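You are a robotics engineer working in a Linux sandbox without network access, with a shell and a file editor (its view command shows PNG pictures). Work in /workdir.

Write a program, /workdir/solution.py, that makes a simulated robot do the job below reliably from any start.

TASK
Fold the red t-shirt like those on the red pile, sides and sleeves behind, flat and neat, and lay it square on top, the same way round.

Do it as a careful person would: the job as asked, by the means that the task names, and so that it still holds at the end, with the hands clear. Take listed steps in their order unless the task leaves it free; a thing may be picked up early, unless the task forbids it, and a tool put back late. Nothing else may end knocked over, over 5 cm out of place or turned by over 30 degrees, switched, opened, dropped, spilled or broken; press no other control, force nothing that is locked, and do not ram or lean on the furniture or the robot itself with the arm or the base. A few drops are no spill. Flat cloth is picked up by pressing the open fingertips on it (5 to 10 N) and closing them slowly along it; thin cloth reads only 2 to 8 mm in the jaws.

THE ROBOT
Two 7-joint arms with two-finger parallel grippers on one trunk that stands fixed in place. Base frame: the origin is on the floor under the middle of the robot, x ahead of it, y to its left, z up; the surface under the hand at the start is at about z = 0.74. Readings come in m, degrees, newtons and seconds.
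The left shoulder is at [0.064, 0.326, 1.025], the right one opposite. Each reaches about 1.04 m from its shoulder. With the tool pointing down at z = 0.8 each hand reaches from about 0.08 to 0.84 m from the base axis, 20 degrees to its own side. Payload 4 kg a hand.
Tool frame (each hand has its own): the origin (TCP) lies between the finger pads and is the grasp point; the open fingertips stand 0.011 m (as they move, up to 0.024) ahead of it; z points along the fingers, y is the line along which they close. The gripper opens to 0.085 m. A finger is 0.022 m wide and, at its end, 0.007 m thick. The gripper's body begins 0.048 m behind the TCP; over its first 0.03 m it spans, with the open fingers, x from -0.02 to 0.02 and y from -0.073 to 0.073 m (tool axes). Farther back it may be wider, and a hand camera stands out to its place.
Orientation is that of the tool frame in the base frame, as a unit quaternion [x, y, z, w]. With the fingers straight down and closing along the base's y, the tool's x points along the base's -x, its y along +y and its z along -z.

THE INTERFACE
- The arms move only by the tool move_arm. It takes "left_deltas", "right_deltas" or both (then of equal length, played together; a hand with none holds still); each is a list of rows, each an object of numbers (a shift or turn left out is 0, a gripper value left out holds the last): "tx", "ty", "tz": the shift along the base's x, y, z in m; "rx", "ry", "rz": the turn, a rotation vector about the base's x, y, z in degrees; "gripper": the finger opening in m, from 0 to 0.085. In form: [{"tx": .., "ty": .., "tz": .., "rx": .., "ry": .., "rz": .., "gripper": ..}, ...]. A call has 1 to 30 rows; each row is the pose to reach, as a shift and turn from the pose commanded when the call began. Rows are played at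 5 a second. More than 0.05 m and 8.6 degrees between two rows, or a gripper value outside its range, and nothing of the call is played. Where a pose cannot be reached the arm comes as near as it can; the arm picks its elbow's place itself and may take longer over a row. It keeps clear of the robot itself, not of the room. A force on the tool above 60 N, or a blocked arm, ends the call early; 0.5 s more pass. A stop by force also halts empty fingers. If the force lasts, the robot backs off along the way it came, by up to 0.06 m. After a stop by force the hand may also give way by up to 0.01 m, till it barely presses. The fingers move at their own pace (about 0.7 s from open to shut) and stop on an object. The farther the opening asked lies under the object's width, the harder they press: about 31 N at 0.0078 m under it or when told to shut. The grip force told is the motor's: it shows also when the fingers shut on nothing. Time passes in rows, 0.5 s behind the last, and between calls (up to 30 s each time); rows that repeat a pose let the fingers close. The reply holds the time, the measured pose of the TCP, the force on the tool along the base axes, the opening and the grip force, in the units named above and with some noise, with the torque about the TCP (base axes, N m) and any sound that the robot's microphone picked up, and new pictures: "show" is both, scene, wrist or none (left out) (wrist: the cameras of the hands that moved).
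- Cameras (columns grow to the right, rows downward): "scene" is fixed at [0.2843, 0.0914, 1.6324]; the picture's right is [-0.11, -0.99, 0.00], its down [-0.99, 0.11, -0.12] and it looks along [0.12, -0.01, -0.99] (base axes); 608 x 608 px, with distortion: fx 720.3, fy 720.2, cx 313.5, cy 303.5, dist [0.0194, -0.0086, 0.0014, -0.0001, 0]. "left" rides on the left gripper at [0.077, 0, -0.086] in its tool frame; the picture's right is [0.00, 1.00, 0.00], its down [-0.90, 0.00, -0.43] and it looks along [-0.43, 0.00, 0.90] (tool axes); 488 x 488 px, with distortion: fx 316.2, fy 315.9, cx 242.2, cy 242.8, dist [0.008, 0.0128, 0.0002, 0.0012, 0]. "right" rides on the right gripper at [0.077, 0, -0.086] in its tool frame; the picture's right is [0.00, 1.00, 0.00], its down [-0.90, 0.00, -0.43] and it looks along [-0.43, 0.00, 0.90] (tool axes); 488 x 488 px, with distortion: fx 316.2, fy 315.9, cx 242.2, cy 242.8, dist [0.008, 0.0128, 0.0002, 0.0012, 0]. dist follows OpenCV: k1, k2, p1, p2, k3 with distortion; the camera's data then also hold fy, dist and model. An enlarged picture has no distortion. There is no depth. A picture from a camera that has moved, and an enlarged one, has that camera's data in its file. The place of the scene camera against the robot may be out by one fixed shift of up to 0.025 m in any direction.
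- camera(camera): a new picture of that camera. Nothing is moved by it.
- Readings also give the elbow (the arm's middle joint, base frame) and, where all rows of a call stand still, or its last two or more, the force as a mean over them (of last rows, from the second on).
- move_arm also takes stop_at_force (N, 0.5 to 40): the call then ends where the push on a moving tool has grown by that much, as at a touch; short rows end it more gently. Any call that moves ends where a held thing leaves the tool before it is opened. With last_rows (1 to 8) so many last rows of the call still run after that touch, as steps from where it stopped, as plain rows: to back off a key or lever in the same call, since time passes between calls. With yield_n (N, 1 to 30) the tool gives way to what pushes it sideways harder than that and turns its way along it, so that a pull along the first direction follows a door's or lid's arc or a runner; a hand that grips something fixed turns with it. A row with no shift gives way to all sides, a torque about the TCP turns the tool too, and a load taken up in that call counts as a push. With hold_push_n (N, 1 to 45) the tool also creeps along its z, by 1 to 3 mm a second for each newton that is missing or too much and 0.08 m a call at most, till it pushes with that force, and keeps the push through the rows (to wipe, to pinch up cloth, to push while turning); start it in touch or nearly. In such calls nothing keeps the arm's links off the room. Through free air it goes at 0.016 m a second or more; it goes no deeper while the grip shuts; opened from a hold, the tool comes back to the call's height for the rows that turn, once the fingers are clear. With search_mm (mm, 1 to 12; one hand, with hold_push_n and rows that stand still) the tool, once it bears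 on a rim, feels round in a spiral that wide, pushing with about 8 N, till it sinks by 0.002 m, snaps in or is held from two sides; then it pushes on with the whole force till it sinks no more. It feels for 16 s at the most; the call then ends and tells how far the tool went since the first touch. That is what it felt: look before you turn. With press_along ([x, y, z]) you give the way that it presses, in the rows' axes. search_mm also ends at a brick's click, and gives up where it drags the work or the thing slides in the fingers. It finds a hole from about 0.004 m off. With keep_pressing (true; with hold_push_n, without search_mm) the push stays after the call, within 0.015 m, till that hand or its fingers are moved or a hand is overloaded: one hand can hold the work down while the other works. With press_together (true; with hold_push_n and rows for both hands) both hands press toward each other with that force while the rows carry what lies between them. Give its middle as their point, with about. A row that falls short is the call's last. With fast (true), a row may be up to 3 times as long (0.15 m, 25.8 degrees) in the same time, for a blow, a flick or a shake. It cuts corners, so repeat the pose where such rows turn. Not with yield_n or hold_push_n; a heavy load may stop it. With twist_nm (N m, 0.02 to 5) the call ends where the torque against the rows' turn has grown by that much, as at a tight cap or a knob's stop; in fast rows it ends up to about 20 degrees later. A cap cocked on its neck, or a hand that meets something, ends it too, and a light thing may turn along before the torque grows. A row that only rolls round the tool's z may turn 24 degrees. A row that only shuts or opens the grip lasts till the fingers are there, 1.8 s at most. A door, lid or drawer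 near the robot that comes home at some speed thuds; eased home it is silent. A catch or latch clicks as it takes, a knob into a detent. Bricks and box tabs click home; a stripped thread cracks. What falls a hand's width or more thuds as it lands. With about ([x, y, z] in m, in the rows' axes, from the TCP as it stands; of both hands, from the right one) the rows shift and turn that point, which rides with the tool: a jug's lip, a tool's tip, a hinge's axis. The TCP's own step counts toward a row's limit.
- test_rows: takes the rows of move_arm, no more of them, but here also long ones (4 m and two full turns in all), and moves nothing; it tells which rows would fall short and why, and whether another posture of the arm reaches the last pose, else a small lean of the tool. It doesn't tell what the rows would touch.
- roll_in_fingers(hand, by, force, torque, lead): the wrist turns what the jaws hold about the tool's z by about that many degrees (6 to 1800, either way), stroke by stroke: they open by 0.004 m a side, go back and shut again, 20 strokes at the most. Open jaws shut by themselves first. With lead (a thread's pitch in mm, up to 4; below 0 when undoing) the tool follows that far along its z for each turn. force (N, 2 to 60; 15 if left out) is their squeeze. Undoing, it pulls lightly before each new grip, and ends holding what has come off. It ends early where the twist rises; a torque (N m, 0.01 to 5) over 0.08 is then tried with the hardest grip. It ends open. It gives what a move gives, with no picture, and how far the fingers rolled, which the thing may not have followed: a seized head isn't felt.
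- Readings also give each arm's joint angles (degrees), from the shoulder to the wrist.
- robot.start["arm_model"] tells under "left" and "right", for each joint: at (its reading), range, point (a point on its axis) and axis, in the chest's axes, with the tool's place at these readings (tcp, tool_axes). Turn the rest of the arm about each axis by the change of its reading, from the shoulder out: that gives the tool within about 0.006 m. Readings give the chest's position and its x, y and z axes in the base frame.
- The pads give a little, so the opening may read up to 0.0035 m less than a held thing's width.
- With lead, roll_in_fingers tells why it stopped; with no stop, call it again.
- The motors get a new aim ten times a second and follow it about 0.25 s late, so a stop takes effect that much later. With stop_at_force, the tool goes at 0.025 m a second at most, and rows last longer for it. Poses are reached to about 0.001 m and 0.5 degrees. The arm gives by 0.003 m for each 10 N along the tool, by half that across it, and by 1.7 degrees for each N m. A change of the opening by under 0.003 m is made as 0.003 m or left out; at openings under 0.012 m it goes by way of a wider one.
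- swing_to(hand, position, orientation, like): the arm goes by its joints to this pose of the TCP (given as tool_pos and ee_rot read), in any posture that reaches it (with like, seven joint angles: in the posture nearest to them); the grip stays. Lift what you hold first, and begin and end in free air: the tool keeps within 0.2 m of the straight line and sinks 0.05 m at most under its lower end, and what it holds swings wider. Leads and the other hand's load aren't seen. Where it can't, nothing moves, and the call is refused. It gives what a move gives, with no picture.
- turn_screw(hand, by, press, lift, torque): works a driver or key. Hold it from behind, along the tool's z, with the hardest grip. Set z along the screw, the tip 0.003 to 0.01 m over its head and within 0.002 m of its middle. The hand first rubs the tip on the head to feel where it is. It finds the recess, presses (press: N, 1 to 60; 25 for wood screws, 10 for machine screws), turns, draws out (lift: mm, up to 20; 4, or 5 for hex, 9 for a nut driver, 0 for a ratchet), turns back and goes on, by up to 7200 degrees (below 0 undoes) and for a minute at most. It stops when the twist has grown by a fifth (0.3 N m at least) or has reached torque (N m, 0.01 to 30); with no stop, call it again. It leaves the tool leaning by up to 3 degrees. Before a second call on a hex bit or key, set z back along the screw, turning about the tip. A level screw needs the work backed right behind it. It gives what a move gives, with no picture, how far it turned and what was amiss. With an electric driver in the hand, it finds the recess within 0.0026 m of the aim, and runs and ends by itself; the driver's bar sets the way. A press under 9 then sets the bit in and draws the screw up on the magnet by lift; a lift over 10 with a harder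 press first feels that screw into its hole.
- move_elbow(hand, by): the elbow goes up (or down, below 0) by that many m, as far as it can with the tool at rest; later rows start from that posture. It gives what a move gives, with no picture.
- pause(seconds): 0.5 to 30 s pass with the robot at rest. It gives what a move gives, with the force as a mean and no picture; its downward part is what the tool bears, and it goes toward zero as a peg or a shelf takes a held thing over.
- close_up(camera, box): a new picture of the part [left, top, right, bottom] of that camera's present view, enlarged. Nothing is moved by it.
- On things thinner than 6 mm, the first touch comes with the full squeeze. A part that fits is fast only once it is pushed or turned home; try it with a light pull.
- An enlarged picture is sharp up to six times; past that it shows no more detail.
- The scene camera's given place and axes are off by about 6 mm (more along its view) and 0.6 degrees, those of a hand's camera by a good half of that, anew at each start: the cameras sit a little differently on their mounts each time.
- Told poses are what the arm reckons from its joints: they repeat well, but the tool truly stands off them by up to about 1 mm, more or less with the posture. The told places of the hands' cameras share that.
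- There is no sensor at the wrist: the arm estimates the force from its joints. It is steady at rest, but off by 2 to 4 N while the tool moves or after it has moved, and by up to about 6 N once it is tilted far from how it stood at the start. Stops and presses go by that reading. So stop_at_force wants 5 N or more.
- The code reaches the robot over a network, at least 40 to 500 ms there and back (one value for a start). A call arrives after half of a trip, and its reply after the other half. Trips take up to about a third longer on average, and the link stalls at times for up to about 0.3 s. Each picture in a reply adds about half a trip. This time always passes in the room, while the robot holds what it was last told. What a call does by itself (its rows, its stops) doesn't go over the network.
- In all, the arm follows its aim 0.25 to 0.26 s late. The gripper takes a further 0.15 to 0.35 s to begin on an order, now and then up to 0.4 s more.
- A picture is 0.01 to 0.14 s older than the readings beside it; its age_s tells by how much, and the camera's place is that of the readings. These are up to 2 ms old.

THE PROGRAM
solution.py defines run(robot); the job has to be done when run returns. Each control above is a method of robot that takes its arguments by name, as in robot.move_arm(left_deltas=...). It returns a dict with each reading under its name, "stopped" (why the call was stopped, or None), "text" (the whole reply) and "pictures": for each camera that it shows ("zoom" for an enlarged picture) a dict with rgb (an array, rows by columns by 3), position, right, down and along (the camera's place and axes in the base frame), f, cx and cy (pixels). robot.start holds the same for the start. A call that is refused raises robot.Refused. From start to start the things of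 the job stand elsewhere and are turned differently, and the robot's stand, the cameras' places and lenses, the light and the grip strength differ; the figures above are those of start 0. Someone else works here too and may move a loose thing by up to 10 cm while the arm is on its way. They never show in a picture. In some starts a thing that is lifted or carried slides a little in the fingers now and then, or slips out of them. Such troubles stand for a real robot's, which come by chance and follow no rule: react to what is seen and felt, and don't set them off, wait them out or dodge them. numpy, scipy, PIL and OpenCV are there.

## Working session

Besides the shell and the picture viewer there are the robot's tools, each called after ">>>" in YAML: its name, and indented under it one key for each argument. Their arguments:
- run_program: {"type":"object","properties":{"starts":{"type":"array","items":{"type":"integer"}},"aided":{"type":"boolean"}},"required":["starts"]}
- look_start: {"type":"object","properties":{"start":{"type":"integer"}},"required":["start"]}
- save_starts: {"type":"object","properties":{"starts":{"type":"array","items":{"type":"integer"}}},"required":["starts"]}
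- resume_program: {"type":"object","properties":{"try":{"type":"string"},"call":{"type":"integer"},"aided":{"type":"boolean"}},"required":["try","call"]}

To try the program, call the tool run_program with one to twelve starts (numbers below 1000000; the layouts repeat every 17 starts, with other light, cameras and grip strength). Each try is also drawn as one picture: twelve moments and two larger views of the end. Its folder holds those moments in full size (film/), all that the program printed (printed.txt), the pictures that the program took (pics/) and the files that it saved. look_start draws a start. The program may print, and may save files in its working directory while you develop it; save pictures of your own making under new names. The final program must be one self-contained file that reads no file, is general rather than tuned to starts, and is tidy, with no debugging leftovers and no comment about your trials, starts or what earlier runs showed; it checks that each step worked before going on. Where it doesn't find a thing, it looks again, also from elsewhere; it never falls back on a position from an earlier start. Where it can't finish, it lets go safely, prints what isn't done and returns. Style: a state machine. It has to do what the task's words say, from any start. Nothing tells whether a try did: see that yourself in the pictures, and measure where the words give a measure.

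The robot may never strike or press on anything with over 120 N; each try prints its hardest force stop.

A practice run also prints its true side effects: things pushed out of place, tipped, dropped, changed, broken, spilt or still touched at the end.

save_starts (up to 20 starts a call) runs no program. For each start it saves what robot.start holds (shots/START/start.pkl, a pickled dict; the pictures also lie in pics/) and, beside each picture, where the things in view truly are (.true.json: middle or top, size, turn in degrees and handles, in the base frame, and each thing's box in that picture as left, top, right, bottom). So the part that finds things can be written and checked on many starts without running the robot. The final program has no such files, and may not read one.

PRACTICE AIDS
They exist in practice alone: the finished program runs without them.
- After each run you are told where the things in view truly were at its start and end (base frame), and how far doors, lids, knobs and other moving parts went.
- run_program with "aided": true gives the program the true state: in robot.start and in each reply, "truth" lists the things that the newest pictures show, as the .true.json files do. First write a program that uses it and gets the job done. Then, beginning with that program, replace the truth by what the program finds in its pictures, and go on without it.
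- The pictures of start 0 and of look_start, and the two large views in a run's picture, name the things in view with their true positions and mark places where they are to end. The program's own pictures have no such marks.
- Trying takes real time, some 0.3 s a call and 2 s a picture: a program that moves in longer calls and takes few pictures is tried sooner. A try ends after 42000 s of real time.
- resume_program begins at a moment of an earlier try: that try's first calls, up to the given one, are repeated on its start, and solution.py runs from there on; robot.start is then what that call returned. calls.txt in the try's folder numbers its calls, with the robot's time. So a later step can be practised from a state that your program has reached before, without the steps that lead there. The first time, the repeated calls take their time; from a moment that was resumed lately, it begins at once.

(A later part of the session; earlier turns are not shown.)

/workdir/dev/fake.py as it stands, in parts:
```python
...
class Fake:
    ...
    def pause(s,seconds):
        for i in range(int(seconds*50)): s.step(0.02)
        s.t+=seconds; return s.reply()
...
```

View /workdir/runs/010_start5/film.png

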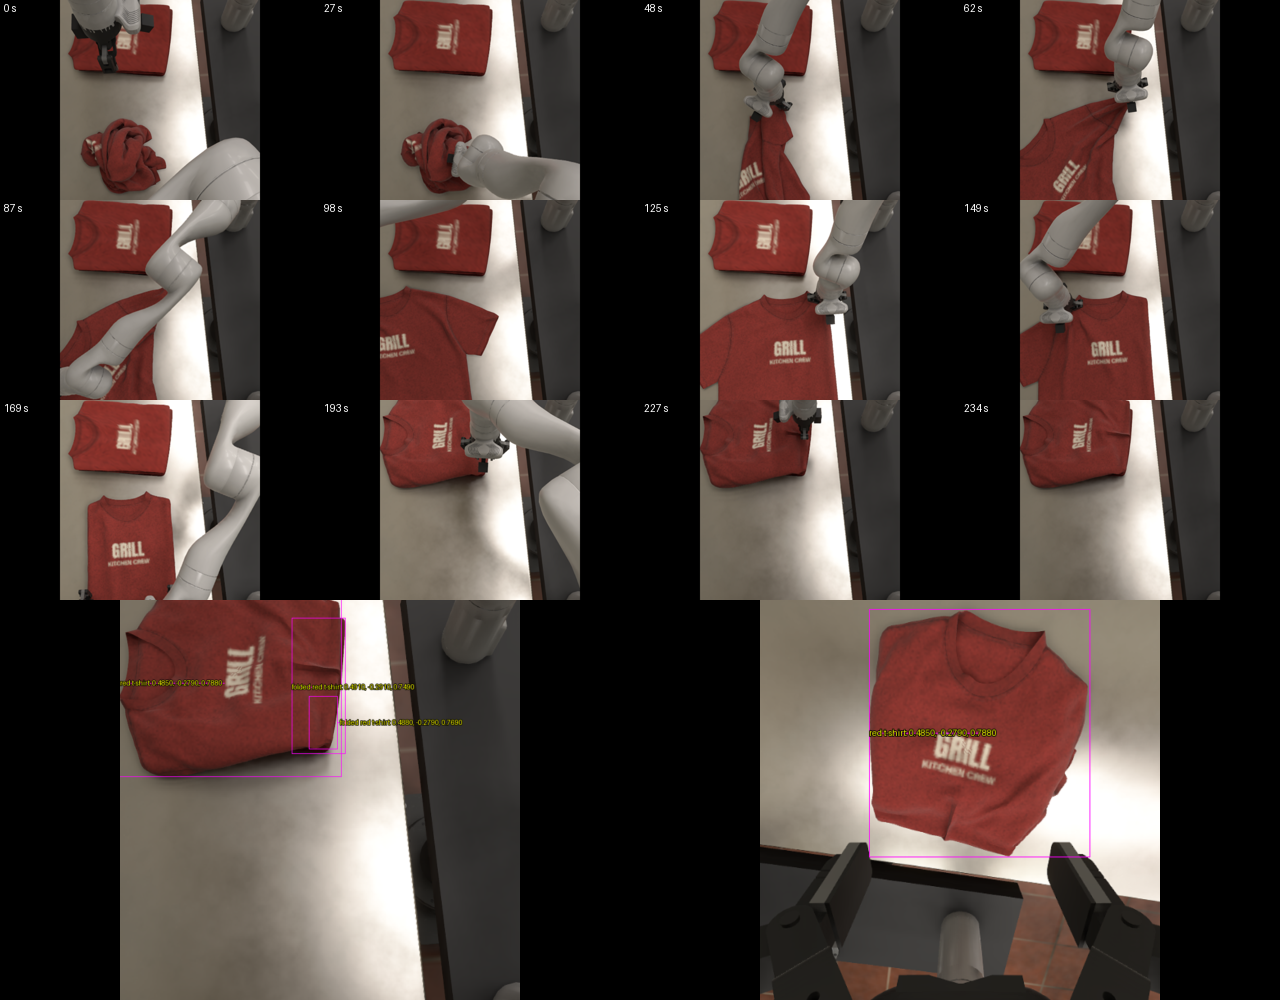

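```bash
cd /workdir; cat dev/ov.py; for k in 1 5 11 12 13; do echo $k $(ls runs/010_start$k/ | grep -E 'look|state' | tr '\n' ' ' | sed 's/.pkl//g; s/look_/L/g; s/state_//g'); done; sed -n '/== tuck/,/== square/p' runs/010_start5/log.txt | cut -c1-260
```

```text
"""usage: ov.py out.png cols half cell run:look ..."""
import sys,os
sys.path.insert(0,'/workdir/dev')
from ortho import *
out,cols,half,cell=sys.argv[1],int(sys.argv[2]),float(sys.argv[3]),float(sys.argv[4])
ims=[]
for a in sys.argv[5:]:
    r,n=a.split(':'); run='/workdir/runs/'+r.replace('_','_start'); n=int(n)
    pics,near,_,kw=pickle.load(open(f'{run}/look_{n:03d}.pkl','rb'))
    near=near+np.array(eval(os.environ.get("OFF","[0,0]")))
    im,px=ortho(pics,near,half,cell,0.743+(kw.get('height',0.003)-0.003),1.35)
    try:
        t=truth_at(run,n)['red t-shirt'][0]; mark(im,px,t)
    except Exception as e: pass
    cv2.drawMarker(im,px(near),(255,0,255),0,8)
    cv2.putText(im,f'{a} {np.round(near,2)}',(4,14),0,.45,(0,255,255),1); ims.append(im)
h=min(i.shape[0] for i in ims); w=min(i.shape[1] for i in ims); ims=[i[:h,:w] for i in ims]
while len(ims)%cols: ims.append(ims[0]*0)
cv2.imwrite(out,np.vstack([np.hstack(ims[i:i+cols]) for i in range(0,len(ims),cols)]))
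1 L006 L012 L013 L022 L032 L042 L052 L060 L067 L073 L080 L086 000_survey 005_take_corner 009_take_opposite 016_lay_diagonal 020_inspect 026_lay_by_side 030_inspect 036_lay_by_side 040_inspect 046_tuck_second_side 049_fold_in_half 059_square_up 066_square_up 072_square_up 079_square_up 085_square_up 091_square_up
5 L006 L012 L013 L022 L032 L042 L053 L061 L067 L074 000_survey 005_take_corner 009_take_opposite 016_lay_diagonal 020_inspect 026_lay_by_side 030_inspect 036_lay_by_side 040_inspect 047_tuck_second_side 050_fold_in_half 060_square_up 066_square_up 073_square_up
11 L006 L012 L013 L021 L031 L041 L052 L060 000_survey 005_take_corner 009_take_opposite 016_lay_diagonal 019_inspect 025_lay_by_side 029_inspect 035_lay_by_side 039_inspect 046_tuck_second_side 049_fold_in_half 059_square_up
12 L006 L012 L013 L021 L031 L041 L051 L059 L065 L071 L077 L083 000_survey 005_take_corner 009_take_opposite 016_lay_diagonal 019_inspect 025_lay_by_side 029_inspect 035_lay_by_side 039_inspect 045_tuck_second_side 048_fold_in_half 058_square_up 064_square_up 070_square_up 076_square_up 082_square_up 088_square_up
13 L006 L012 L013 L021 L031 L041 L051 L059 L065 L071 000_survey 005_take_corner 009_take_opposite 016_lay_diagonal 019_inspect 025_lay_by_side 029_inspect 035_lay_by_side 039_inspect 045_tuck_second_side 048_fold_in_half 058_square_up 064_square_up 070_square_up
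== tuck_second_side
48 151.9s/5227 move9 l[0.3068,0.618,0.9834] w3.5 F[0.9,0.0,-1.4] g29 J[-27,14,28,104,-8,64,-31] r[0.2996,-0.019,0.9847] w3.5 F[-0.9,1.5,-0.6] g25 J[44,16,-11,100,3,64,34] 
      T neck[0.308,-0.049,0.847] own[[0.327,0.634,0.887],[0.358,0.604,0.742],[0.453,0.072,0.741],[0.353,0.097,0.778]] top0.973 open0.23
49 155.0s/5436 move11 l[0.598,0.6055,0.7745] w4.1 F[2.0,-0.3,0.3] g29 J[-17,56,21,70,-20,57,-49] r[0.5903,-0.0121,0.774] w3.5 F[-1.2,-1.5,2.3] g26 J[28,58,-6,65,6,58,55] 
      T neck[0.476,-0.048,0.742] own[[0.534,0.63,0.742],[0.413,0.6,0.741],[0.511,0.074,0.741],[0.404,0.095,0.745]] top0.766 open0.55
50 157.8s/5534 move6 l[0.5963,0.6042,0.8721] w34.8 F[-1.3,-0.6,-0.6] g0 J[-17,49,22,66,-18,68,-51] r[0.5891,-0.0125,0.8731] w34.8 F[0.2,0.1,-0.2] g0 J[28,50,-7,61,6,69,55] 
      T neck[0.475,-0.048,0.742] own[[0.53,0.628,0.742],[0.413,0.6,0.741],[0.511,0.074,0.741],[0.404,0.095,0.745]] top0.761 open0.56
== fold_in_half
51 160.7s/5543 move7 l[0.3917,0.3312,1.1914] w84.8 F[-0.4,3.8,-1.6] g0 J[3,-4,3,85,0,90,0] r[0.4868,-0.2797,1.19] w85.3 F[-0.9,-1.2,0.8] g0 J[17,9,14,71,-3,91,2] 
      T neck[0.475,-0.048,0.742] own[[0.53,0.628,0.742],[0.413,0.6,0.741],[0.511,0.074,0.741],[0.404,0.095,0.745]] top0.761 open0.56
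52 163.2s/5550 move3 l[0.5188,0.4873,1.2208] w84.8 F[-0.1,1.2,0.0] g0 J[-11,18,14,53,-6,99,4] r[0.4877,0.0602,1.222] w85.3 F[0.3,0.8,-0.4] g0 J[42,32,-2,31,1,103,0] 
      T neck[0.475,-0.048,0.742] own[[0.53,0.628,0.742],[0.413,0.6,0.741],[0.511,0.074,0.741],[0.404,0.095,0.745]] top0.761 open0.56
53 165.3s/5557 move2 l[0.3627,0.4894,1.219] w84.8 F[1.7,2.7,-0.7] g0 J[-11,-3,16,78,1,95,-1] r[0.3596,0.0904,1.2188] w85.3 F[-0.1,-0.8,0.4] g0 J[53,24,-3,45,1,101,-1] 
      T neck[0.475,-0.048,0.742] own[[0.53,0.628,0.742],[0.413,0.6,0.741],[0.511,0.074,0.741],[0.404,0.095,0.745]] top0.761 open0.56
   strip 0.285 0.686 0.0027
   pinch {'left': ([0.59, 0.305], 179), 'right': ([0.34, 0.309], -1)} {'thick': 0.006, 'yaws': {'left': np.float64(179.1126099841227), 'right': np.float64(179.1126099841227)}}
54 168.7s/5644 move7 l[0.5884,0.3053,0.7805] w40.5 F[0.0,1.2,-0.6] g0 J[4,47,2,88,-2,45,0] r[0.3381,0.3088,0.7813] w40.0 F[1.1,-0.2,-1.0] g0 J[68,69,7,37,-6,74,-65] 
55 170.5s/5742 move7F l[0.591,0.3051,0.7673] w40.5 F[-0.4,2.7,1.4] g1 J[4,48,2,88,-2,44,0] stopped in row 6 (left hand): the force on the tool changed by as much
56 172.2s/5841 move7F r[0.3403,0.3093,0.7676] w40.0 F[0.1,-0.1,4.0] g0 J[68,71,6,36,-6,74,-65] stopped in row 5 (right hand): the force on the tool changed by as muc
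57 180.0s/6382 move7 l[0.5911,0.3048,0.7688] w2.4 F[0.9,0.6,-0.4] g19 J[4,48,2,88,-2,44,0] r[0.3392,0.3091,0.7686] w2.4 F[0.9,0.8,4.0] g11 J[68,70,7,37,-6,73,-65] 
58 186.9s/6807 move25 l[0.682,-0.175,1.1887] w2.4 F[-1.2,1.1,-1.1] g19 J[36,46,-11,26,10,67,-124] r[0.6509,-0.4324,1.188] w2.4 F[-0.7,-0.7,-0.4] g11 J[-10,37,-3,28,2,104,92] 
      T neck[0.678,-0.293,0.788] own[[0.687,-0.169,0.845],[0.608,-0.507,0.869],[0.635,-0.404,0.858],[0.672,-0.222,0.866]] top1.185 open0.12
59 190.8s/7088 move14 l[0.3322,-0.1304,0.8206] w2.4 F[1.6,-0.1,-0.3] g19 J[52,45,-13,85,12,51,-152] r[0.2989,-0.3878,0.8206] w2.4 F[1.1,-0.7,1.9] g11 J[-16,19,-3,139,2,23,96] 
      T neck[0.688,-0.293,0.776] own[[0.632,-0.154,0.79],[0.511,-0.485,0.742],[0.584,-0.401,0.785],[0.609,-0.212,0.783]] top0.815 open0.38
60 193.2s/7265 move6 l[0.3316,-0.1309,0.9199] w35.1 F[-0.5,0.7,-2.1] g0 J[50,38,-16,78,11,65,-150] r[0.3013,-0.3877,0.9197] w35.1 F[-0.2,-0.4,-0.5] g0 J[-17,3,-3,130,0,47,96] 
      T neck[0.687,-0.293,0.773] own[[0.633,-0.154,0.789],[0.511,-0.485,0.742],[0.584,-0.402,0.785],[0.609,-0.212,0.783]] top0.815 open0.38
== square_up
```

```bash
cd /workdir; python3 dev/ov.py /tmp/a.png 5 0.27 0.0016 010_1:60 010_5:61 010_11:60 010_12:59 010_13:59 010_1:86 010_5:74 010_11:60 010_12:83 010_13:71; python3 dev/ov.py /tmp/b.png 5 0.42 0.0025 010_1:42 010_5:42 010_11:41 010_12:41 010_13:41 010_1:52 010_5:53 010_11:52 010_12:51 010_13:51
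```

```text
(no output)
```

View /tmp/a.png

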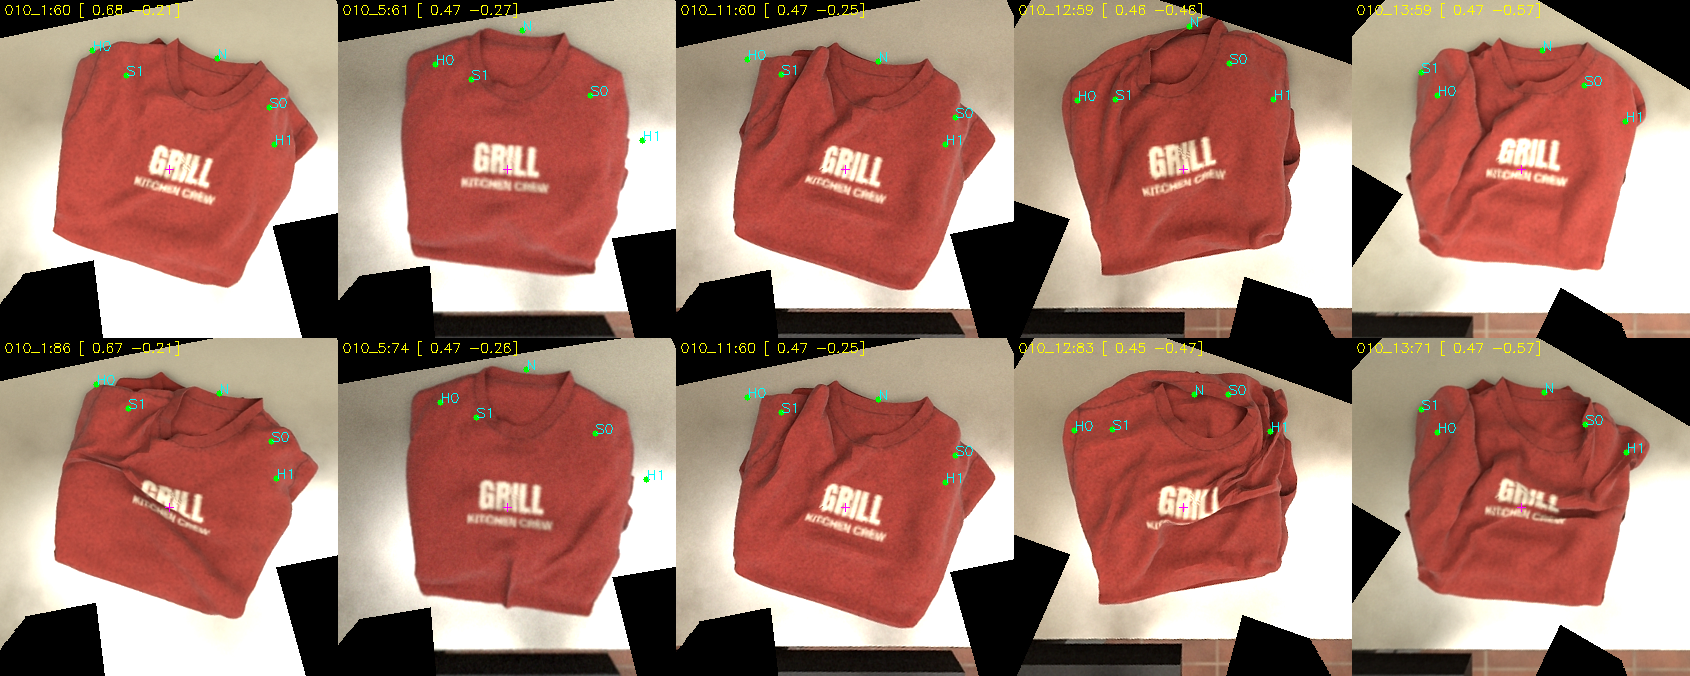

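View /tmp/b.png

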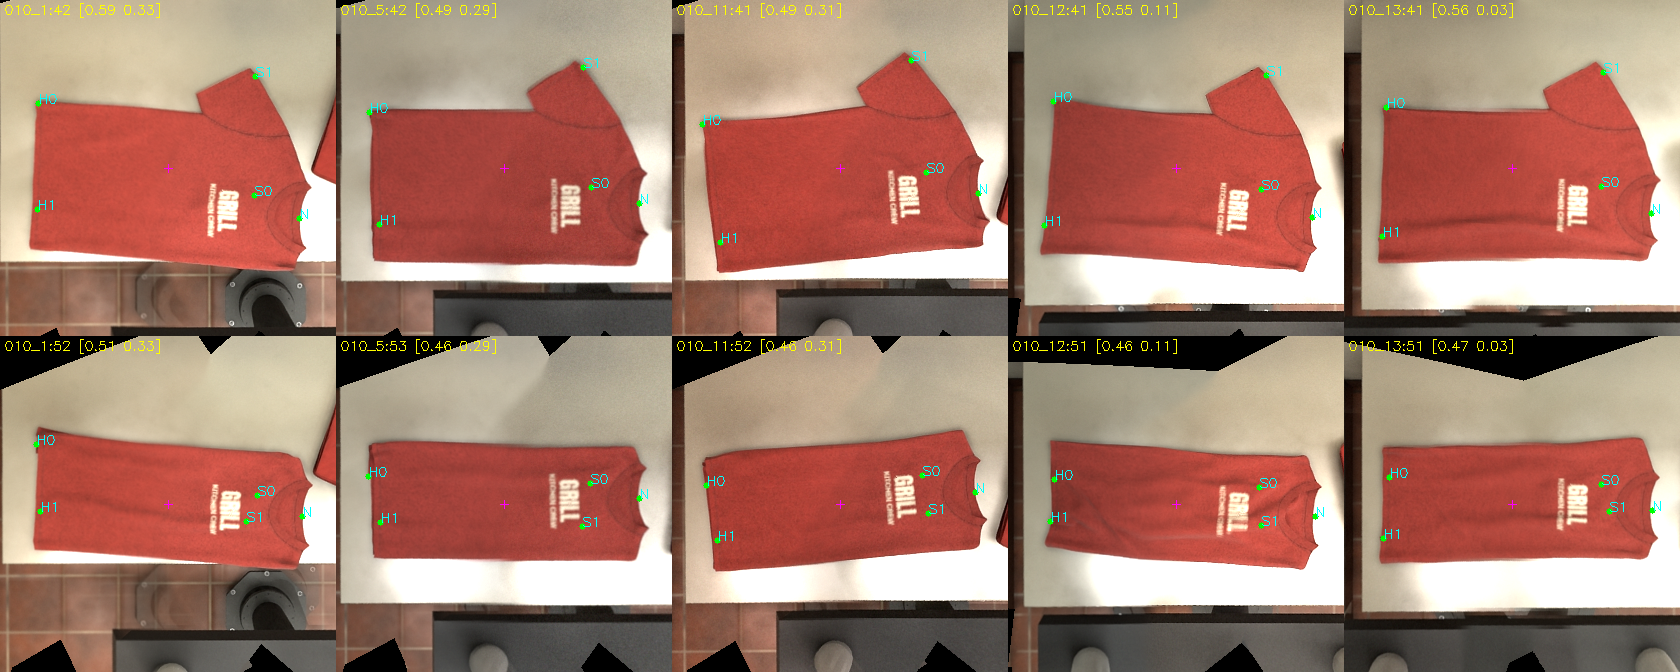

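```bash
cd /workdir; ls runs/010_start5/pics | grep -E '^0(5[4-9]|6[01])' | grep png | tr '\n' ' '; ls runs/010_start5/film; cat dev/mont.py; for k in 1 11 12 13; do echo $k; sed -n '/== fold_in_half/,/== square/p' runs/010_start$k/log.txt | grep -A1 -E 'move(2[0-9]|30|1[0-9]) ' | cut -c1-250 | head -6; done
```

```text
058_scene.png 059_scene.png 060_scene.png 061_scene.png 00_0s.png
01_27s.png
02_48s.png
03_62s.png
04_87s.png
05_98s.png
06_125s.png
07_149s.png
08_169s.png
09_193s.png
10_227s.png
11_234s.png
import pickle,numpy as np,cv2
from PIL import Image
rows=[]
for i in range(17):
    d=pickle.load(open(f'shots/{i}/start.pkl','rb'))
    ims=[cv2.resize(d['pictures'][c]['rgb'],(300,300),interpolation=cv2.INTER_AREA) for c in('scene','left','right')]
    im=np.hstack(ims).copy();cv2.putText(im,str(i),(5,20),0,.7,(255,255,0),2);rows.append(im)
    p=d['pictures']['scene'];print(i,np.round(p['position'],3),np.round(p['along'],2),np.round(p['right'],2),p['f'],p['rgb'].shape,d['pictures']['left']['f'],d['pictures']['left']['rgb'].shape,d['left_tool_pos'],d['right_tool_pos'])
rows.append(rows[0]*0)
for k in range(2):
    r=rows[k*10:k*10+10]
    Image.fromarray(np.vstack([np.hstack(r[j:j+2]) for j in range(0,len(r),2)])).save(f'dev/m{k}.png')
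1
57 199.8s/6947 move25 l[0.9167,-0.1471,1.1879] w3.1 F[0.6,1.2,-0.2] g24 J[22,63,-37,25,56,20,-124] r[0.8368,-0.3899,1.188] w3.7 F[-0.2,-0.4,-1.6] g24 J[-10,45,-27,27,24,72,82] 
      T neck[0.864,-0.284,0.834] own[[0.955,-0.134,0.876],[0.771,-0.41,0.872],[0.839,-0.378,0.877],[0.918,-0.178,0.906]] top1.189 open0.11
58 204.7s/7322 move14 l[0.581,-0.0351,0.8209] w3.1 F[2.1,-1.3,1.1] g24 J[18,63,-45,58,42,72,-129] r[0.5006,-0.2782,0.8198] w3.7 F[1.2,0.1,0.7] g24 J[-12,38,-27,104,25,43,55] 
      T neck[0.854,-0.288,0.781] own[[0.866,-0.086,0.753],[0.716,-0.379,0.742],[0.775,-0.37,0.786],[0.826,-0.143,0.786]] top0.813 open0.37
11
57 179.0s/6419 move25 l[0.7002,-0.1832,1.1879] w2.8 F[0.8,-0.8,-0.9] g30 J[37,46,-8,27,8,62,-114] r[0.628,-0.4363,1.1876] w3.6 F[-1.6,0.9,-1.6] g30 J[-11,35,-2,32,2,104,84] 
      T neck[0.648,-0.299,0.831] own[[0.72,-0.153,0.85],[0.547,-0.437,0.865],[0.609,-0.446,0.868],[0.706,-0.212,0.879]] top1.187 open0.1
58 183.5s/6726 move14 l[0.3618,-0.0841,0.8191] w2.5 F[0.9,-0.2,2.7] g29 J[48,42,-10,90,9,48,-136] r[0.2879,-0.3372,0.8196] w3.6 F[-0.4,1.3,0.0] g29 J[-5,20,-4,139,3,26,73] 
      T neck[0.64,-0.303,0.781] own[[0.643,-0.094,0.742],[0.507,-0.411,0.763],[0.55,-0.427,0.765],[0.618,-0.148,0.792]] top0.823 open0.37
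12
52 178.7s/5967 move14 l[0.5823,0.1192,0.7825] w30.4 F[0.4,-1.2,0.1] g0 J[10,53,-22,79,22,53,144] r[0.3423,0.1358,0.7832] w30.0 F[-0.7,0.4,0.2] g0 J[51,49,-14,84,14,48,-73] 
53 180.7s/6028 move7F l[0.5829,0.1187,0.7664] w30.4 F[2.8,-0.5,1.1] g0 J[10,54,-22,80,23,51,144] stopped in row 6 (left hand): the force on the tool changed by as much
--
56 192.2s/6721 move24 l[0.6488,-0.2986,1.1878] w3.6 F[3.2,-3.2,-1.0] g31 J[44,49,-12,27,11,53,29] r[0.6881,-0.5436,1.1876] w2.1 F[0.3,0.6,-0.7] g23 J[-25,40,-25,27,20,93,112] 
      T neck[0.716,-0.47,0.781] own[[0.637,-0.28,0.866],[0.638,-0.63,0.864],[0.68,-0.519,0.869],[0.651,-0.34,0.891]] top1.188 open0.13
57 196.2s/7102 move14 l[0.3005,-0.3552,0.8209] w3.6 F[2.1,-1.8,-1.1] g31 J[69,70,-9,27,9,79,5] r[0.3387,-0.5996,0.82] w2.1 F[1.2,1.2,-0.3] g23 J[-62,33,-25,115,22,37,122] 
13
52 175.1s/5719 move13 l[0.6055,0.0404,0.7805] w40.5 F[0.9,0.9,0.1] g0 J[12,62,-37,64,36,64,129] r[0.3557,0.0347,0.7824] w39.9 F[-0.9,0.0,0.4] g0 J[37,44,-21,101,23,40,-69] 
53 176.8s/5809 move7F l[0.6062,0.0405,0.7672] w40.8 F[-1.3,2.4,2.5] g0 J[12,64,-37,64,37,63,129] stopped in row 5 (left hand): the force on the tool changed by as much
--
56 192.4s/7041 move25 l[0.6978,-0.4538,1.1886] w2.4 F[-0.9,2.5,-3.0] g12 J[54,67,14,27,15,-8,17] r[0.6716,-0.7094,1.1878] w3.9 F[-2.0,-0.3,-1.4] g30 J[-38,43,-27,26,23,84,110] 
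      T neck[0.685,-0.588,0.83] own[[0.71,-0.432,0.898],[0.651,-0.763,0.856],[0.682,-0.676,0.876],[0.767,-0.479,0.904]] top1.207 open0.1
57 197.0s/7418 move14 l[0.347,-0.4176,0.8198] w2.4 F[-0.4,0.9,-0.1] g13 J[66,72,-16,26,16,65,22] r[0.321,-0.6724,0.8194] w3.9 F[0.0,-0.1,1.5] g30 J[-72,37,-28,107,26,42,114] 
```

```bash
cd /workdir; which gcc cc g++ clang; python3 -c "import numba" 2>&1 | tail -1; grep -vE '^ +T' runs/010_start5/log.txt | sed -E 's/ J\[[^]]*\]//g' | cut -c1-170 | head -100
```

```text
ModuleNotFoundError: No module named 'numba'
== survey
1 8.6s/23 swin0 l[0.3994,0.3602,1.3005] w85.3 F[0.6,1.1,0.0] g0 
2 16.3s/46 swin0 r[0.4001,-0.3595,1.3001] w85.3 F[0.5,0.2,-1.1] g0 
3 17.3s/53 move1 l[0.3801,0.3601,1.2999] w85.3 F[1.0,1.9,-0.7] g0 r[0.3796,-0.3598,1.3002] w85.3 F[0.7,-0.6,0.5] g0 
4 19.5s/60 move3 l[0.6191,0.3601,1.3011] w85.3 F[0.4,1.6,0.2] g0 r[0.6194,-0.3604,1.3007] w85.3 F[0.0,0.4,-1.0] g0 
5 22.0s/69 move3 l[0.3898,0.3304,1.1892] w85.3 F[1.2,1.2,0.2] g0 r[0.4871,-0.2769,1.1889] w85.3 F[-0.5,0.3,0.4] g0 
table [0.213 0.698] -0.2 0.776 pile [ 0.485 -0.281] -97.2 0.268 0.351 print 0.0077
== take_corner
6 24.4s/77 move4 l[0.4895,0.1495,1.1599] w85.3 F[-0.4,0.9,0.1] g0 r[0.361,-0.6485,1.1914] w85.3 F[-1.5,-1.7,-0.4] g0 
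   pinch {'left': ([0.361, 0.183], -12)} {'opening': 0.032, 'thick': 0.008}
7 27.4s/144 move6 l[0.3616,0.1811,0.7841] w31.6 F[2.5,0.8,-0.1] g0 
8 29.1s/240 move7F l[0.3606,0.1828,0.767] w31.6 F[0.3,1.3,1.6] g0 stopped in row 5 (left hand): the force on the tool changed by as much
9 32.2s/409 move6 l[0.361,0.1826,0.7674] w3.5 F[0.4,3.0,7.9] g28 
== take_opposite
10 36.1s/683 move14 l[0.4349,0.0069,1.5693] w3.2 F[-1.5,0.2,-1.3] g29 
11 39.5s/837 move13 l[0.4365,0.5463,1.0389] w2.7 F[0.4,1.3,-1.2] g29 
12 41.9s/980 move7 r[0.4336,0.1068,1.0694] w85.3 F[-0.9,-0.3,0.5] g0 
13 44.2s/1098 move3 r[0.4415,-0.0504,0.8808] w85.3 F[0.3,-0.4,0.9] g0 
   pinch {'right': ([0.439, -0.03], 54)} {'thick': 0.004}
14 46.2s/1202 move4 r[0.439,-0.031,0.7785] w40.0 F[0.6,-0.4,1.2] g0 
15 48.0s/1287 move6F r[0.4396,-0.0298,0.7652] w40.5 F[0.7,-0.6,2.4] g1 stopped in row 5 (right hand): the force on the tool changed by as muc
16 51.5s/1487 move7 r[0.439,-0.0296,0.7666] w3.5 F[-0.5,0.1,3.6] g29 
== lay_diagonal
   lane (-1, 0.68, 0.56, 0.76) [0.301 0.277] 5 travel 0.55
17 56.0s/1760 move10 l[0.8235,0.6461,1.3009] w2.7 F[1.4,1.5,0.8] g29 r[0.8761,-0.0012,1.2973] w3.5 F[-0.5,0.6,-0.4] g29 
18 57.4s/1843 move2F l[0.8211,0.6623,1.2992] w2.7 F[0.9,3.1,1.9] g29 r[0.8772,-0.0159,1.3006] w3.5 F[0.5,0.9,-0.8] g28 
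   tension -1.1 span 0.681
19 62.4s/2159 move15 l[0.2746,0.6058,0.8106] w2.7 F[1.0,1.1,-0.3] g29 r[0.3288,-0.0518,0.8098] w3.5 F[0.9,0.0,0.2] g29 
20 65.2s/2236 move6 l[0.2729,0.606,0.9089] w34.8 F[0.6,0.3,-0.8] g0 r[0.3288,-0.0507,0.9101] w35.6 F[0.1,-1.2,-0.1] g0 
== inspect
21 68.8s/2246 move8 l[0.6433,0.4837,1.2205] w84.8 F[0.9,0.9,-0.6] g0 r[0.5804,0.0259,1.2193] w85.3 F[0.8,0.2,-1.7] g0 
22 71.4s/2257 move3 l[0.3622,0.4966,1.22] w85.3 F[0.5,1.7,-0.7] g0 r[0.3617,0.0957,1.2206] w85.3 F[-1.9,0.2,0.2] g0 
   sides [(7.6, False, -43, 47), (16.4, False, -63, 27), (19.3, False, 64, -26)] print 0.0056 area 0.203
   pinch {'left': ([0.284, 0.618], -42), 'right': ([0.725, 0.216], 138)} {'opening': 0.04}
23 75.8s/2302 move9 l[0.2826,0.6173,0.777] w40.0 F[0.0,0.8,-0.6] g0 r[0.7176,0.2168,0.7792] w40.5 F[-0.7,-0.1,0.6] g0 
24 77.3s/2354 move6F l[0.2843,0.6183,0.7656] w40.0 F[1.9,1.4,1.2] g1 stopped in row 5 (left hand): the force on the tool changed by as much
25 79.2s/2423 move6F r[0.7198,0.2159,0.7663] w40.5 F[1.1,-0.7,1.8] g0 stopped in row 6 (right hand): the force on the tool changed by as muc
26 87.0s/2886 move7 l[0.2843,0.618,0.7673] w3.5 F[-0.9,0.7,4.5] g25 r[0.7187,0.2155,0.7677] w1.9 F[-0.1,1.0,3.3] g13 
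== lay_by_side
   lane (np.float64(1.0), 0.64, 0.53, 0.85) [0.811 0.275] 0 travel 0.53
27 90.1s/3044 move11 l[0.2819,0.5783,1.2688] w3.2 F[1.6,0.4,-1.0] g25 r[0.2801,-0.0239,1.2672] w1.9 F[0.5,0.7,-1.4] g13 
28 91.6s/3108 move2F l[0.2832,0.5976,1.2691] w3.2 F[0.9,-0.5,-0.3] g25 r[0.2807,-0.0431,1.2707] w1.9 F[-0.2,2.3,-0.9] g13 
   tension 1.4 span 0.641
29 96.2s/3316 move15 l[0.8118,0.586,0.7753] w3.2 F[-0.2,0.5,-0.3] g25 r[0.8095,-0.0335,0.7762] w1.9 F[-1.0,-1.3,0.2] g13 
30 98.2s/3373 move6 l[0.7995,0.5801,0.8718] w35.1 F[0.5,1.5,-3.4] g0 r[0.7946,-0.0402,0.8718] w34.8 F[0.0,-0.3,-2.0] g0 
== inspect
31 101.2s/3382 move6 l[0.6752,0.4591,1.2223] w85.3 F[0.7,1.5,0.3] g0 r[0.632,0.0025,1.2201] w84.8 F[-0.9,-0.7,1.0] g0 
32 103.7s/3390 move3 l[0.4339,0.4759,1.2202] w85.3 F[1.2,2.6,0.3] g0 r[0.4309,0.076,1.2206] w84.8 F[-1.0,-1.2,0.3] g0 
   sides [(6.2, True, -80, -170), (12.3, False, -99, -9), (14.4, False, -78, 12)] print 0.0067 area 0.289
   pinch {'left': ([0.482, 0.546], -85), 'right': ([0.539, -0.059], 95)} {'opening': 0.04}
33 107.8s/3421 move7 l[0.4803,0.5465,0.7773] w40.5 F[1.2,0.9,-0.5] g0 r[0.5384,-0.0586,0.7781] w40.0 F[0.2,-0.6,-0.1] g0 
34 109.3s/3449 move6F l[0.4836,0.546,0.7654] w40.5 F[-0.3,1.6,2.2] g0 stopped in row 4 (left hand): the force on the tool changed by as much
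35 111.0s/3515 move6F r[0.5398,-0.0589,0.7653] w40.0 F[-0.5,-0.6,1.2] g0 stopped in row 5 (right hand): the force on the tool changed by as muc
36 114.8s/3729 move7 l[0.4837,0.5463,0.767] w4.1 F[0.4,1.0,2.3] g28 r[0.5387,-0.0589,0.7667] w3.5 F[0.2,-1.0,5.1] g18 
== lay_by_side
   lane (np.float64(-1.0), 0.64, 0.53, 0.85) [0.271 0.292] 0 travel 0.53
37 118.8s/3915 move9 l[0.8029,0.6,1.2658] w3.5 F[0.1,0.4,0.8] g29 r[0.8005,-0.0184,1.2664] w3.5 F[-0.6,0.9,1.3] g18 
38 120.0s/3965 move2F l[0.8022,0.6083,1.2706] w3.5 F[-0.3,-0.7,1.1] g28 r[0.8004,-0.0293,1.2694] w3.5 F[-0.1,3.3,-0.5] g17 
   tension 2.0 span 0.638
39 124.9s/4171 move15 l[0.2724,0.6036,0.7774] w3.5 F[1.0,1.7,-0.1] g29 r[0.2697,-0.0185,0.7757] w3.2 F[1.8,0.0,0.0] g18 
40 126.9s/4254 move6 l[0.2722,0.6018,0.8745] w34.8 F[0.5,1.8,-1.1] g0 r[0.2693,-0.0179,0.8759] w35.6 F[0.9,0.2,-1.0] g0 
== inspect
41 130.1s/4269 move6 l[0.6134,0.4801,1.2195] w84.8 F[-1.0,0.8,-0.1] g0 r[0.5685,0.033,1.2204] w85.3 F[0.9,-1.2,-1.2] g0 
42 132.6s/4277 move3 l[0.3347,0.492,1.2202] w84.8 F[1.8,0.3,0.4] g0 r[0.3329,0.0912,1.2202] w85.3 F[-0.8,-0.9,0.4] g0 
   sides [(4.0, True, -89, 1), (17.2, False, 114, 24), (17.5, True, -69, -159)] print 0.0071 area 0.271
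   first fold 0.0022 [-0.011 -0.01  -0.006 -0.004 -0.003 -0.002  0.     0.001  0.005  0.01 ] 0.003
   pinch {'left': ([0.542, 0.605], -91), 'right': ([0.534, -0.012], 89)} {'opening': 0.04}
43 136.2s/4308 move7 l[0.5399,0.6052,0.7769] w40.0 F[0.3,0.9,-0.7] g0 r[0.5324,-0.0109,0.7766] w40.0 F[0.7,-0.3,0.6] g0 
44 137.9s/4349 move6F l[0.5425,0.6053,0.7653] w40.5 F[0.8,2.1,-0.5] g1 stopped in row 5 (left hand): the force on the tool changed by as much
45 139.5s/4395 move6F r[0.5347,-0.0117,0.7651] w40.0 F[0.9,0.9,2.7] g0 stopped in row 5 (right hand): the force on the tool changed by as muc
46 147.2s/4856 move7 l[0.5429,0.6043,0.7669] w4.1 F[1.2,1.5,1.6] g29 r[0.5346,-0.0118,0.7665] w7.6 F[0.1,0.1,3.7] g4 
47 149.2s/5028 move4 r[0.5343,-0.0118,0.767] w3.5 F[0.1,0.8,1.6] g26 
== tuck_second_side
48 151.9s/5227 move9 l[0.3068,0.618,0.9834] w3.5 F[0.9,0.0,-1.4] g29 r[0.2996,-0.019,0.9847] w3.5 F[-0.9,1.5,-0.6] g25 
49 155.0s/5436 move11 l[0.598,0.6055,0.7745] w4.1 F[2.0,-0.3,0.3] g29 r[0.5903,-0.0121,0.774] w3.5 F[-1.2,-1.5,2.3] g26 
50 157.8s/5534 move6 l[0.5963,0.6042,0.8721] w34.8 F[-1.3,-0.6,-0.6] g0 r[0.5891,-0.0125,0.8731] w34.8 F[0.2,0.1,-0.2] g0 
== fold_in_half
51 160.7s/5543 move7 l[0.3917,0.3312,1.1914] w84.8 F[-0.4,3.8,-1.6] g0 r[0.4868,-0.2797,1.19] w85.3 F[-0.9,-1.2,0.8] g0 
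52 163.2s/5550 move3 l[0.5188,0.4873,1.2208] w84.8 F[-0.1,1.2,0.0] g0 r[0.4877,0.0602,1.222] w85.3 F[0.3,0.8,-0.4] g0 
53 165.3s/5557 move2 l[0.3627,0.4894,1.219] w84.8 F[1.7,2.7,-0.7] g0 r[0.3596,0.0904,1.2188] w85.3 F[-0.1,-0.8,0.4] g0 
   strip 0.285 0.686 0.0027
   pinch {'left': ([0.59, 0.305], 179), 'right': ([0.34, 0.309], -1)} {'thick': 0.006, 'yaws': {'left': np.float64(179.1126099841227), 'right': np.float64(179.11260998412
54 168.7s/5644 move7 l[0.5884,0.3053,0.7805] w40.5 F[0.0,1.2,-0.6] g0 r[0.3381,0.3088,0.7813] w40.0 F[1.1,-0.2,-1.0] g0 
55 170.5s/5742 move7F l[0.591,0.3051,0.7673] w40.5 F[-0.4,2.7,1.4] g1 stopped in row 6 (left hand): the force on the tool changed by as much
56 172.2s/5841 move7F r[0.3403,0.3093,0.7676] w40.0 F[0.1,-0.1,4.0] g0 stopped in row 5 (right hand): the force on the tool changed by as muc
57 180.0s/6382 move7 l[0.5911,0.3048,0.7688] w2.4 F[0.9,0.6,-0.4] g19 r[0.3392,0.3091,0.7686] w2.4 F[0.9,0.8,4.0] g11 
58 186.9s/6807 move25 l[0.682,-0.175,1.1887] w2.4 F[-1.2,1.1,-1.1] g19 r[0.6509,-0.4324,1.188] w2.4 F[-0.7,-0.7,-0.4] g11 
59 190.8s/7088 move14 l[0.3322,-0.1304,0.8206] w2.4 F[1.6,-0.1,-0.3] g19 r[0.2989,-0.3878,0.8206] w2.4 F[1.1,-0.7,1.9] g11 
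60 193.2s/7265 move6 l[0.3316,-0.1309,0.9199] w35.1 F[-0.5,0.7,-2.1] g0 r[0.3013,-0.3877,0.9197] w35.1 F[-0.2,-0.4,-0.5] g0 
== square_up
61 196.7s/7278 move7 l[0.3898,0.3305,1.1904] w85.3 F[1.4,2.2,0.1] g0 r[0.4661,-0.2693,1.1593] w85.3 F[-0.7,-0.2,-0.1] g0 
   packet [0.002 0.007] 3.7 0.022
   drag [ 0.   -0.12] [-0.011 -0.005]
   pinch {'right': ([0.481, -0.395], 87)} {'thick': np.float64(0.052000000000000005)}
62 199.4s/7306 move9 r[0.4805,-0.3958,0.8276] w32.4 F[-1.4,-1.4,1.1] g0 
63 201.3s/7460 move16F r[0.4821,-0.3939,0.8105] w32.4 F[0.5,0.3,3.9] g0 stopped in row 6 (right hand): the force on the tool changed by as muc
64 208.4s/7975 move6 r[0.4819,-0.394,0.81] w0.0 F[0.3,-0.4,3.4] g1 
65 209.9s/8057 move4 r[0.482,-0.394,0.8109] w0.0 F[0.7,-0.6,1.8] g0 
66 211.9s/8153 move6 r[0.4816,-0.3939,0.9119] w34.8 F[-0.2,0.3,-0.3] g0 
SETBACK the fingers pinched nothingwhich: no gcc in (/usr/local/sbin:/usr/local/bin:/usr/sbin:/usr/bin:/sbin:/bin)
which: no cc in (/usr/local/sbin:/usr/local/bin:/usr/sbin:/usr/bin:/sbin:/bin)
which: no g++ in (/usr/local/sbin:/usr/local/bin:/usr/sbin:/usr/bin:/sbin:/bin)
which: no clang in (/usr/local/sbin:/usr/local/bin:/usr/sbin:/usr/bin:/sbin:/bin)
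```

```bash
cd /workdir; python3 dev/ov.py /tmp/b.png 5 0.45 0.0027 010_0:22 010_0:32 010_6:22 010_16:22 010_7:22 010_2:32 010_2:42 010_4:32 010_4:42 010_10:42 2>&1 | tail -1; for k in 0 2 4 6 7 10 16; do echo $k $(ls runs/010_start$k/ | grep -E 'look' | tr '\n' ' ' | sed 's/.pkl//g; s/look_//g'); done
```

```text
FileNotFoundError: [Errno 2] No such file or directory: '/workdir/runs/010_start7/look_022.pkl'
0 006 012 013 022 032 042 043 055 056 062 063
2 007 013 014 023 033 043 053 063
4 007 013 014 023 033 043 053 063 074
6 006 012 013 022 027 036 037 045 046 055 056 062 063
7 007 013 014 023 026 029 032 035 038 041 044
10 006 012 013 021 031 042 052 062
16 006 012 013 022 033 034 043 044 053 054 062
```

```bash
cd /workdir; python3 dev/ov.py /tmp/b.png 5 0.45 0.0027 010_0:22 010_0:32 010_7:23 010_2:33 010_2:43 010_4:33 010_4:43 010_10:31 010_10:42 010_10:52 2>&1 | tail -1; for k in 0 2 4 6 10 12 16 1 5 11 13; do echo -n "$k: "; grep -B1 -E '^== (lay_by_side|tuck)' runs/010_start$k/log.txt | grep -oE 'w[0-9.]+ F[^ ]* g[0-9]+' | sed -E 's/ F[^ ]*//' | tr '\n' ' '; echo; done
```

```text
0: w3.6 g30 w3.2 g31 
2: w3.7 g12 w3.7 g30 w2.1 g36 w3.9 g36 w2.3 g12 w3.2 g35 w2.3 g36 w2.3 g36 
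4: w4.0 g13 w3.6 g20 w2.3 g21 w2.3 g21 w3.6 g6 w4.4 g6 w2.3 g13 w2.3 g13 
6: w4.4 g38 w1.2 g38 
10: w2.9 g26 w3.6 g27 w2.0 g21 w3.6 g27 w2.3 g25 w4.0 g27 
12: w3.2 g30 w3.2 g30 w4.0 g19 w3.6 g31 w2.3 g21 w3.6 g29 
16: w3.2 g10 w1.2 g6 
1: w4.0 g24 w3.7 g7 w3.7 g10 w4.0 g19 w4.3 g24 w3.7 g23 
5: w3.5 g25 w1.9 g13 w4.1 g28 w3.5 g18 
11: w3.1 g30 w1.7 g22 w3.9 g9 w4.5 g8 
13: w3.6 g10 w3.6 g30 w3.3 g30 w3.6 g24 w3.9 g30 w3.6 g30 
```

View /tmp/b.png

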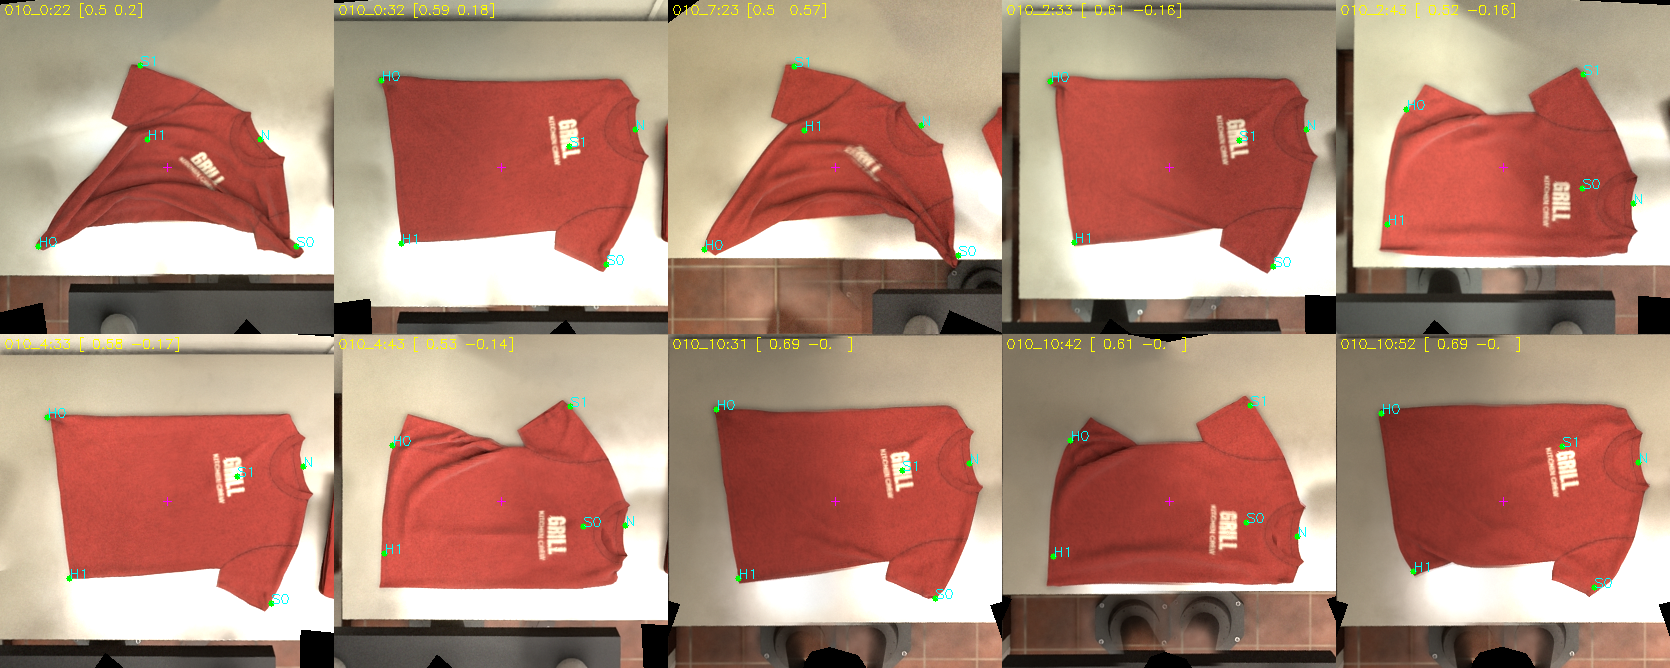

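```bash
cd /workdir; cp solution.py dev/solution_010.py; cat > solution.py <<'E'
import time,os
def run(robot):
    print(os.getcwd(), time.strftime('%H:%M:%S'))
    robot.pause(seconds=0.5)
E
```

```text
(no output)
```

>>> resume_program:
  try: "010_start5"
  call: 7
  aided: true

```text
start 5: the program ran to its end; ended at 29 s after 1 calls; force stops 0; side effects: st tee is still touched; picture: runs/011_start5/film.png
truly, at the start (base frame, m): red t-shirt middle [0.486, 0.143, 0.781], its own corners (two of the hem, then the upper outer ends) [[0.352, 0.193, 0.742], [0.487, 0.162, 0.741], [0.397, 0.07, 0.743], [0.421, 0.225, 0.741]], the middle of its top edge [0.626, 0.127, 0.749], 13% lying open; folded red t-shirt middle [0.488, -0.279, 0.769], turned -97.0 degrees; folded red t-shirt middle [0.491, -0.291, 0.749], turned -100.0 degrees
truly, at the end (base frame, m): red t-shirt middle [0.486, 0.143, 0.781], its own corners (two of the hem, then the upper outer ends) [[0.352, 0.193, 0.742], [0.487, 0.162, 0.741], [0.397, 0.07, 0.743], [0.421, 0.225, 0.741]], the middle of its top edge [0.626, 0.127, 0.749], 13% lying open
/workdir/runs/011_start5 04:59:24
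```

>>> resume_program:
  try: "010_start11"
  call: 7
  aided: true

```text
start 11: the program ran to its end; ended at 26 s after 1 calls; force stops 0; side effects: st tee is still touched; picture: runs/012_start11/film.png
truly, at the start (base frame, m): red t-shirt middle [0.451, 0.17, 0.781], its own corners (two of the hem, then the upper outer ends) [[0.335, 0.254, 0.742], [0.457, 0.188, 0.741], [0.346, 0.123, 0.743], [0.409, 0.267, 0.741]], the middle of its top edge [0.583, 0.119, 0.749], 13% lying open; folded red t-shirt middle [0.488, -0.253, 0.769], turned -106.0 degrees; folded red t-shirt middle [0.488, -0.254, 0.749], turned -108.0 degrees
truly, at the end (base frame, m): red t-shirt middle [0.451, 0.17, 0.781], its own corners (two of the hem, then the upper outer ends) [[0.335, 0.254, 0.742], [0.457, 0.188, 0.741], [0.346, 0.123, 0.743], [0.409, 0.267, 0.741]], the middle of its top edge [0.583, 0.119, 0.749], 13% lying open
/workdir/runs/012_start11 05:02:44
```

```bash
cd /workdir; sed -n '48,58p' runs/010_start5/calls.txt | cut -c1-150
```

```text
48 151.9 s move_arm
49 155.0 s move_arm
50 157.8 s move_arm
51 160.7 s move_arm
52 163.2 s move_arm
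53 165.3 s move_arm
54 168.7 s move_arm
55 170.5 s move_arm
56 172.2 s move_arm
57 180.0 s move_arm
58 186.9 s move_arm
```

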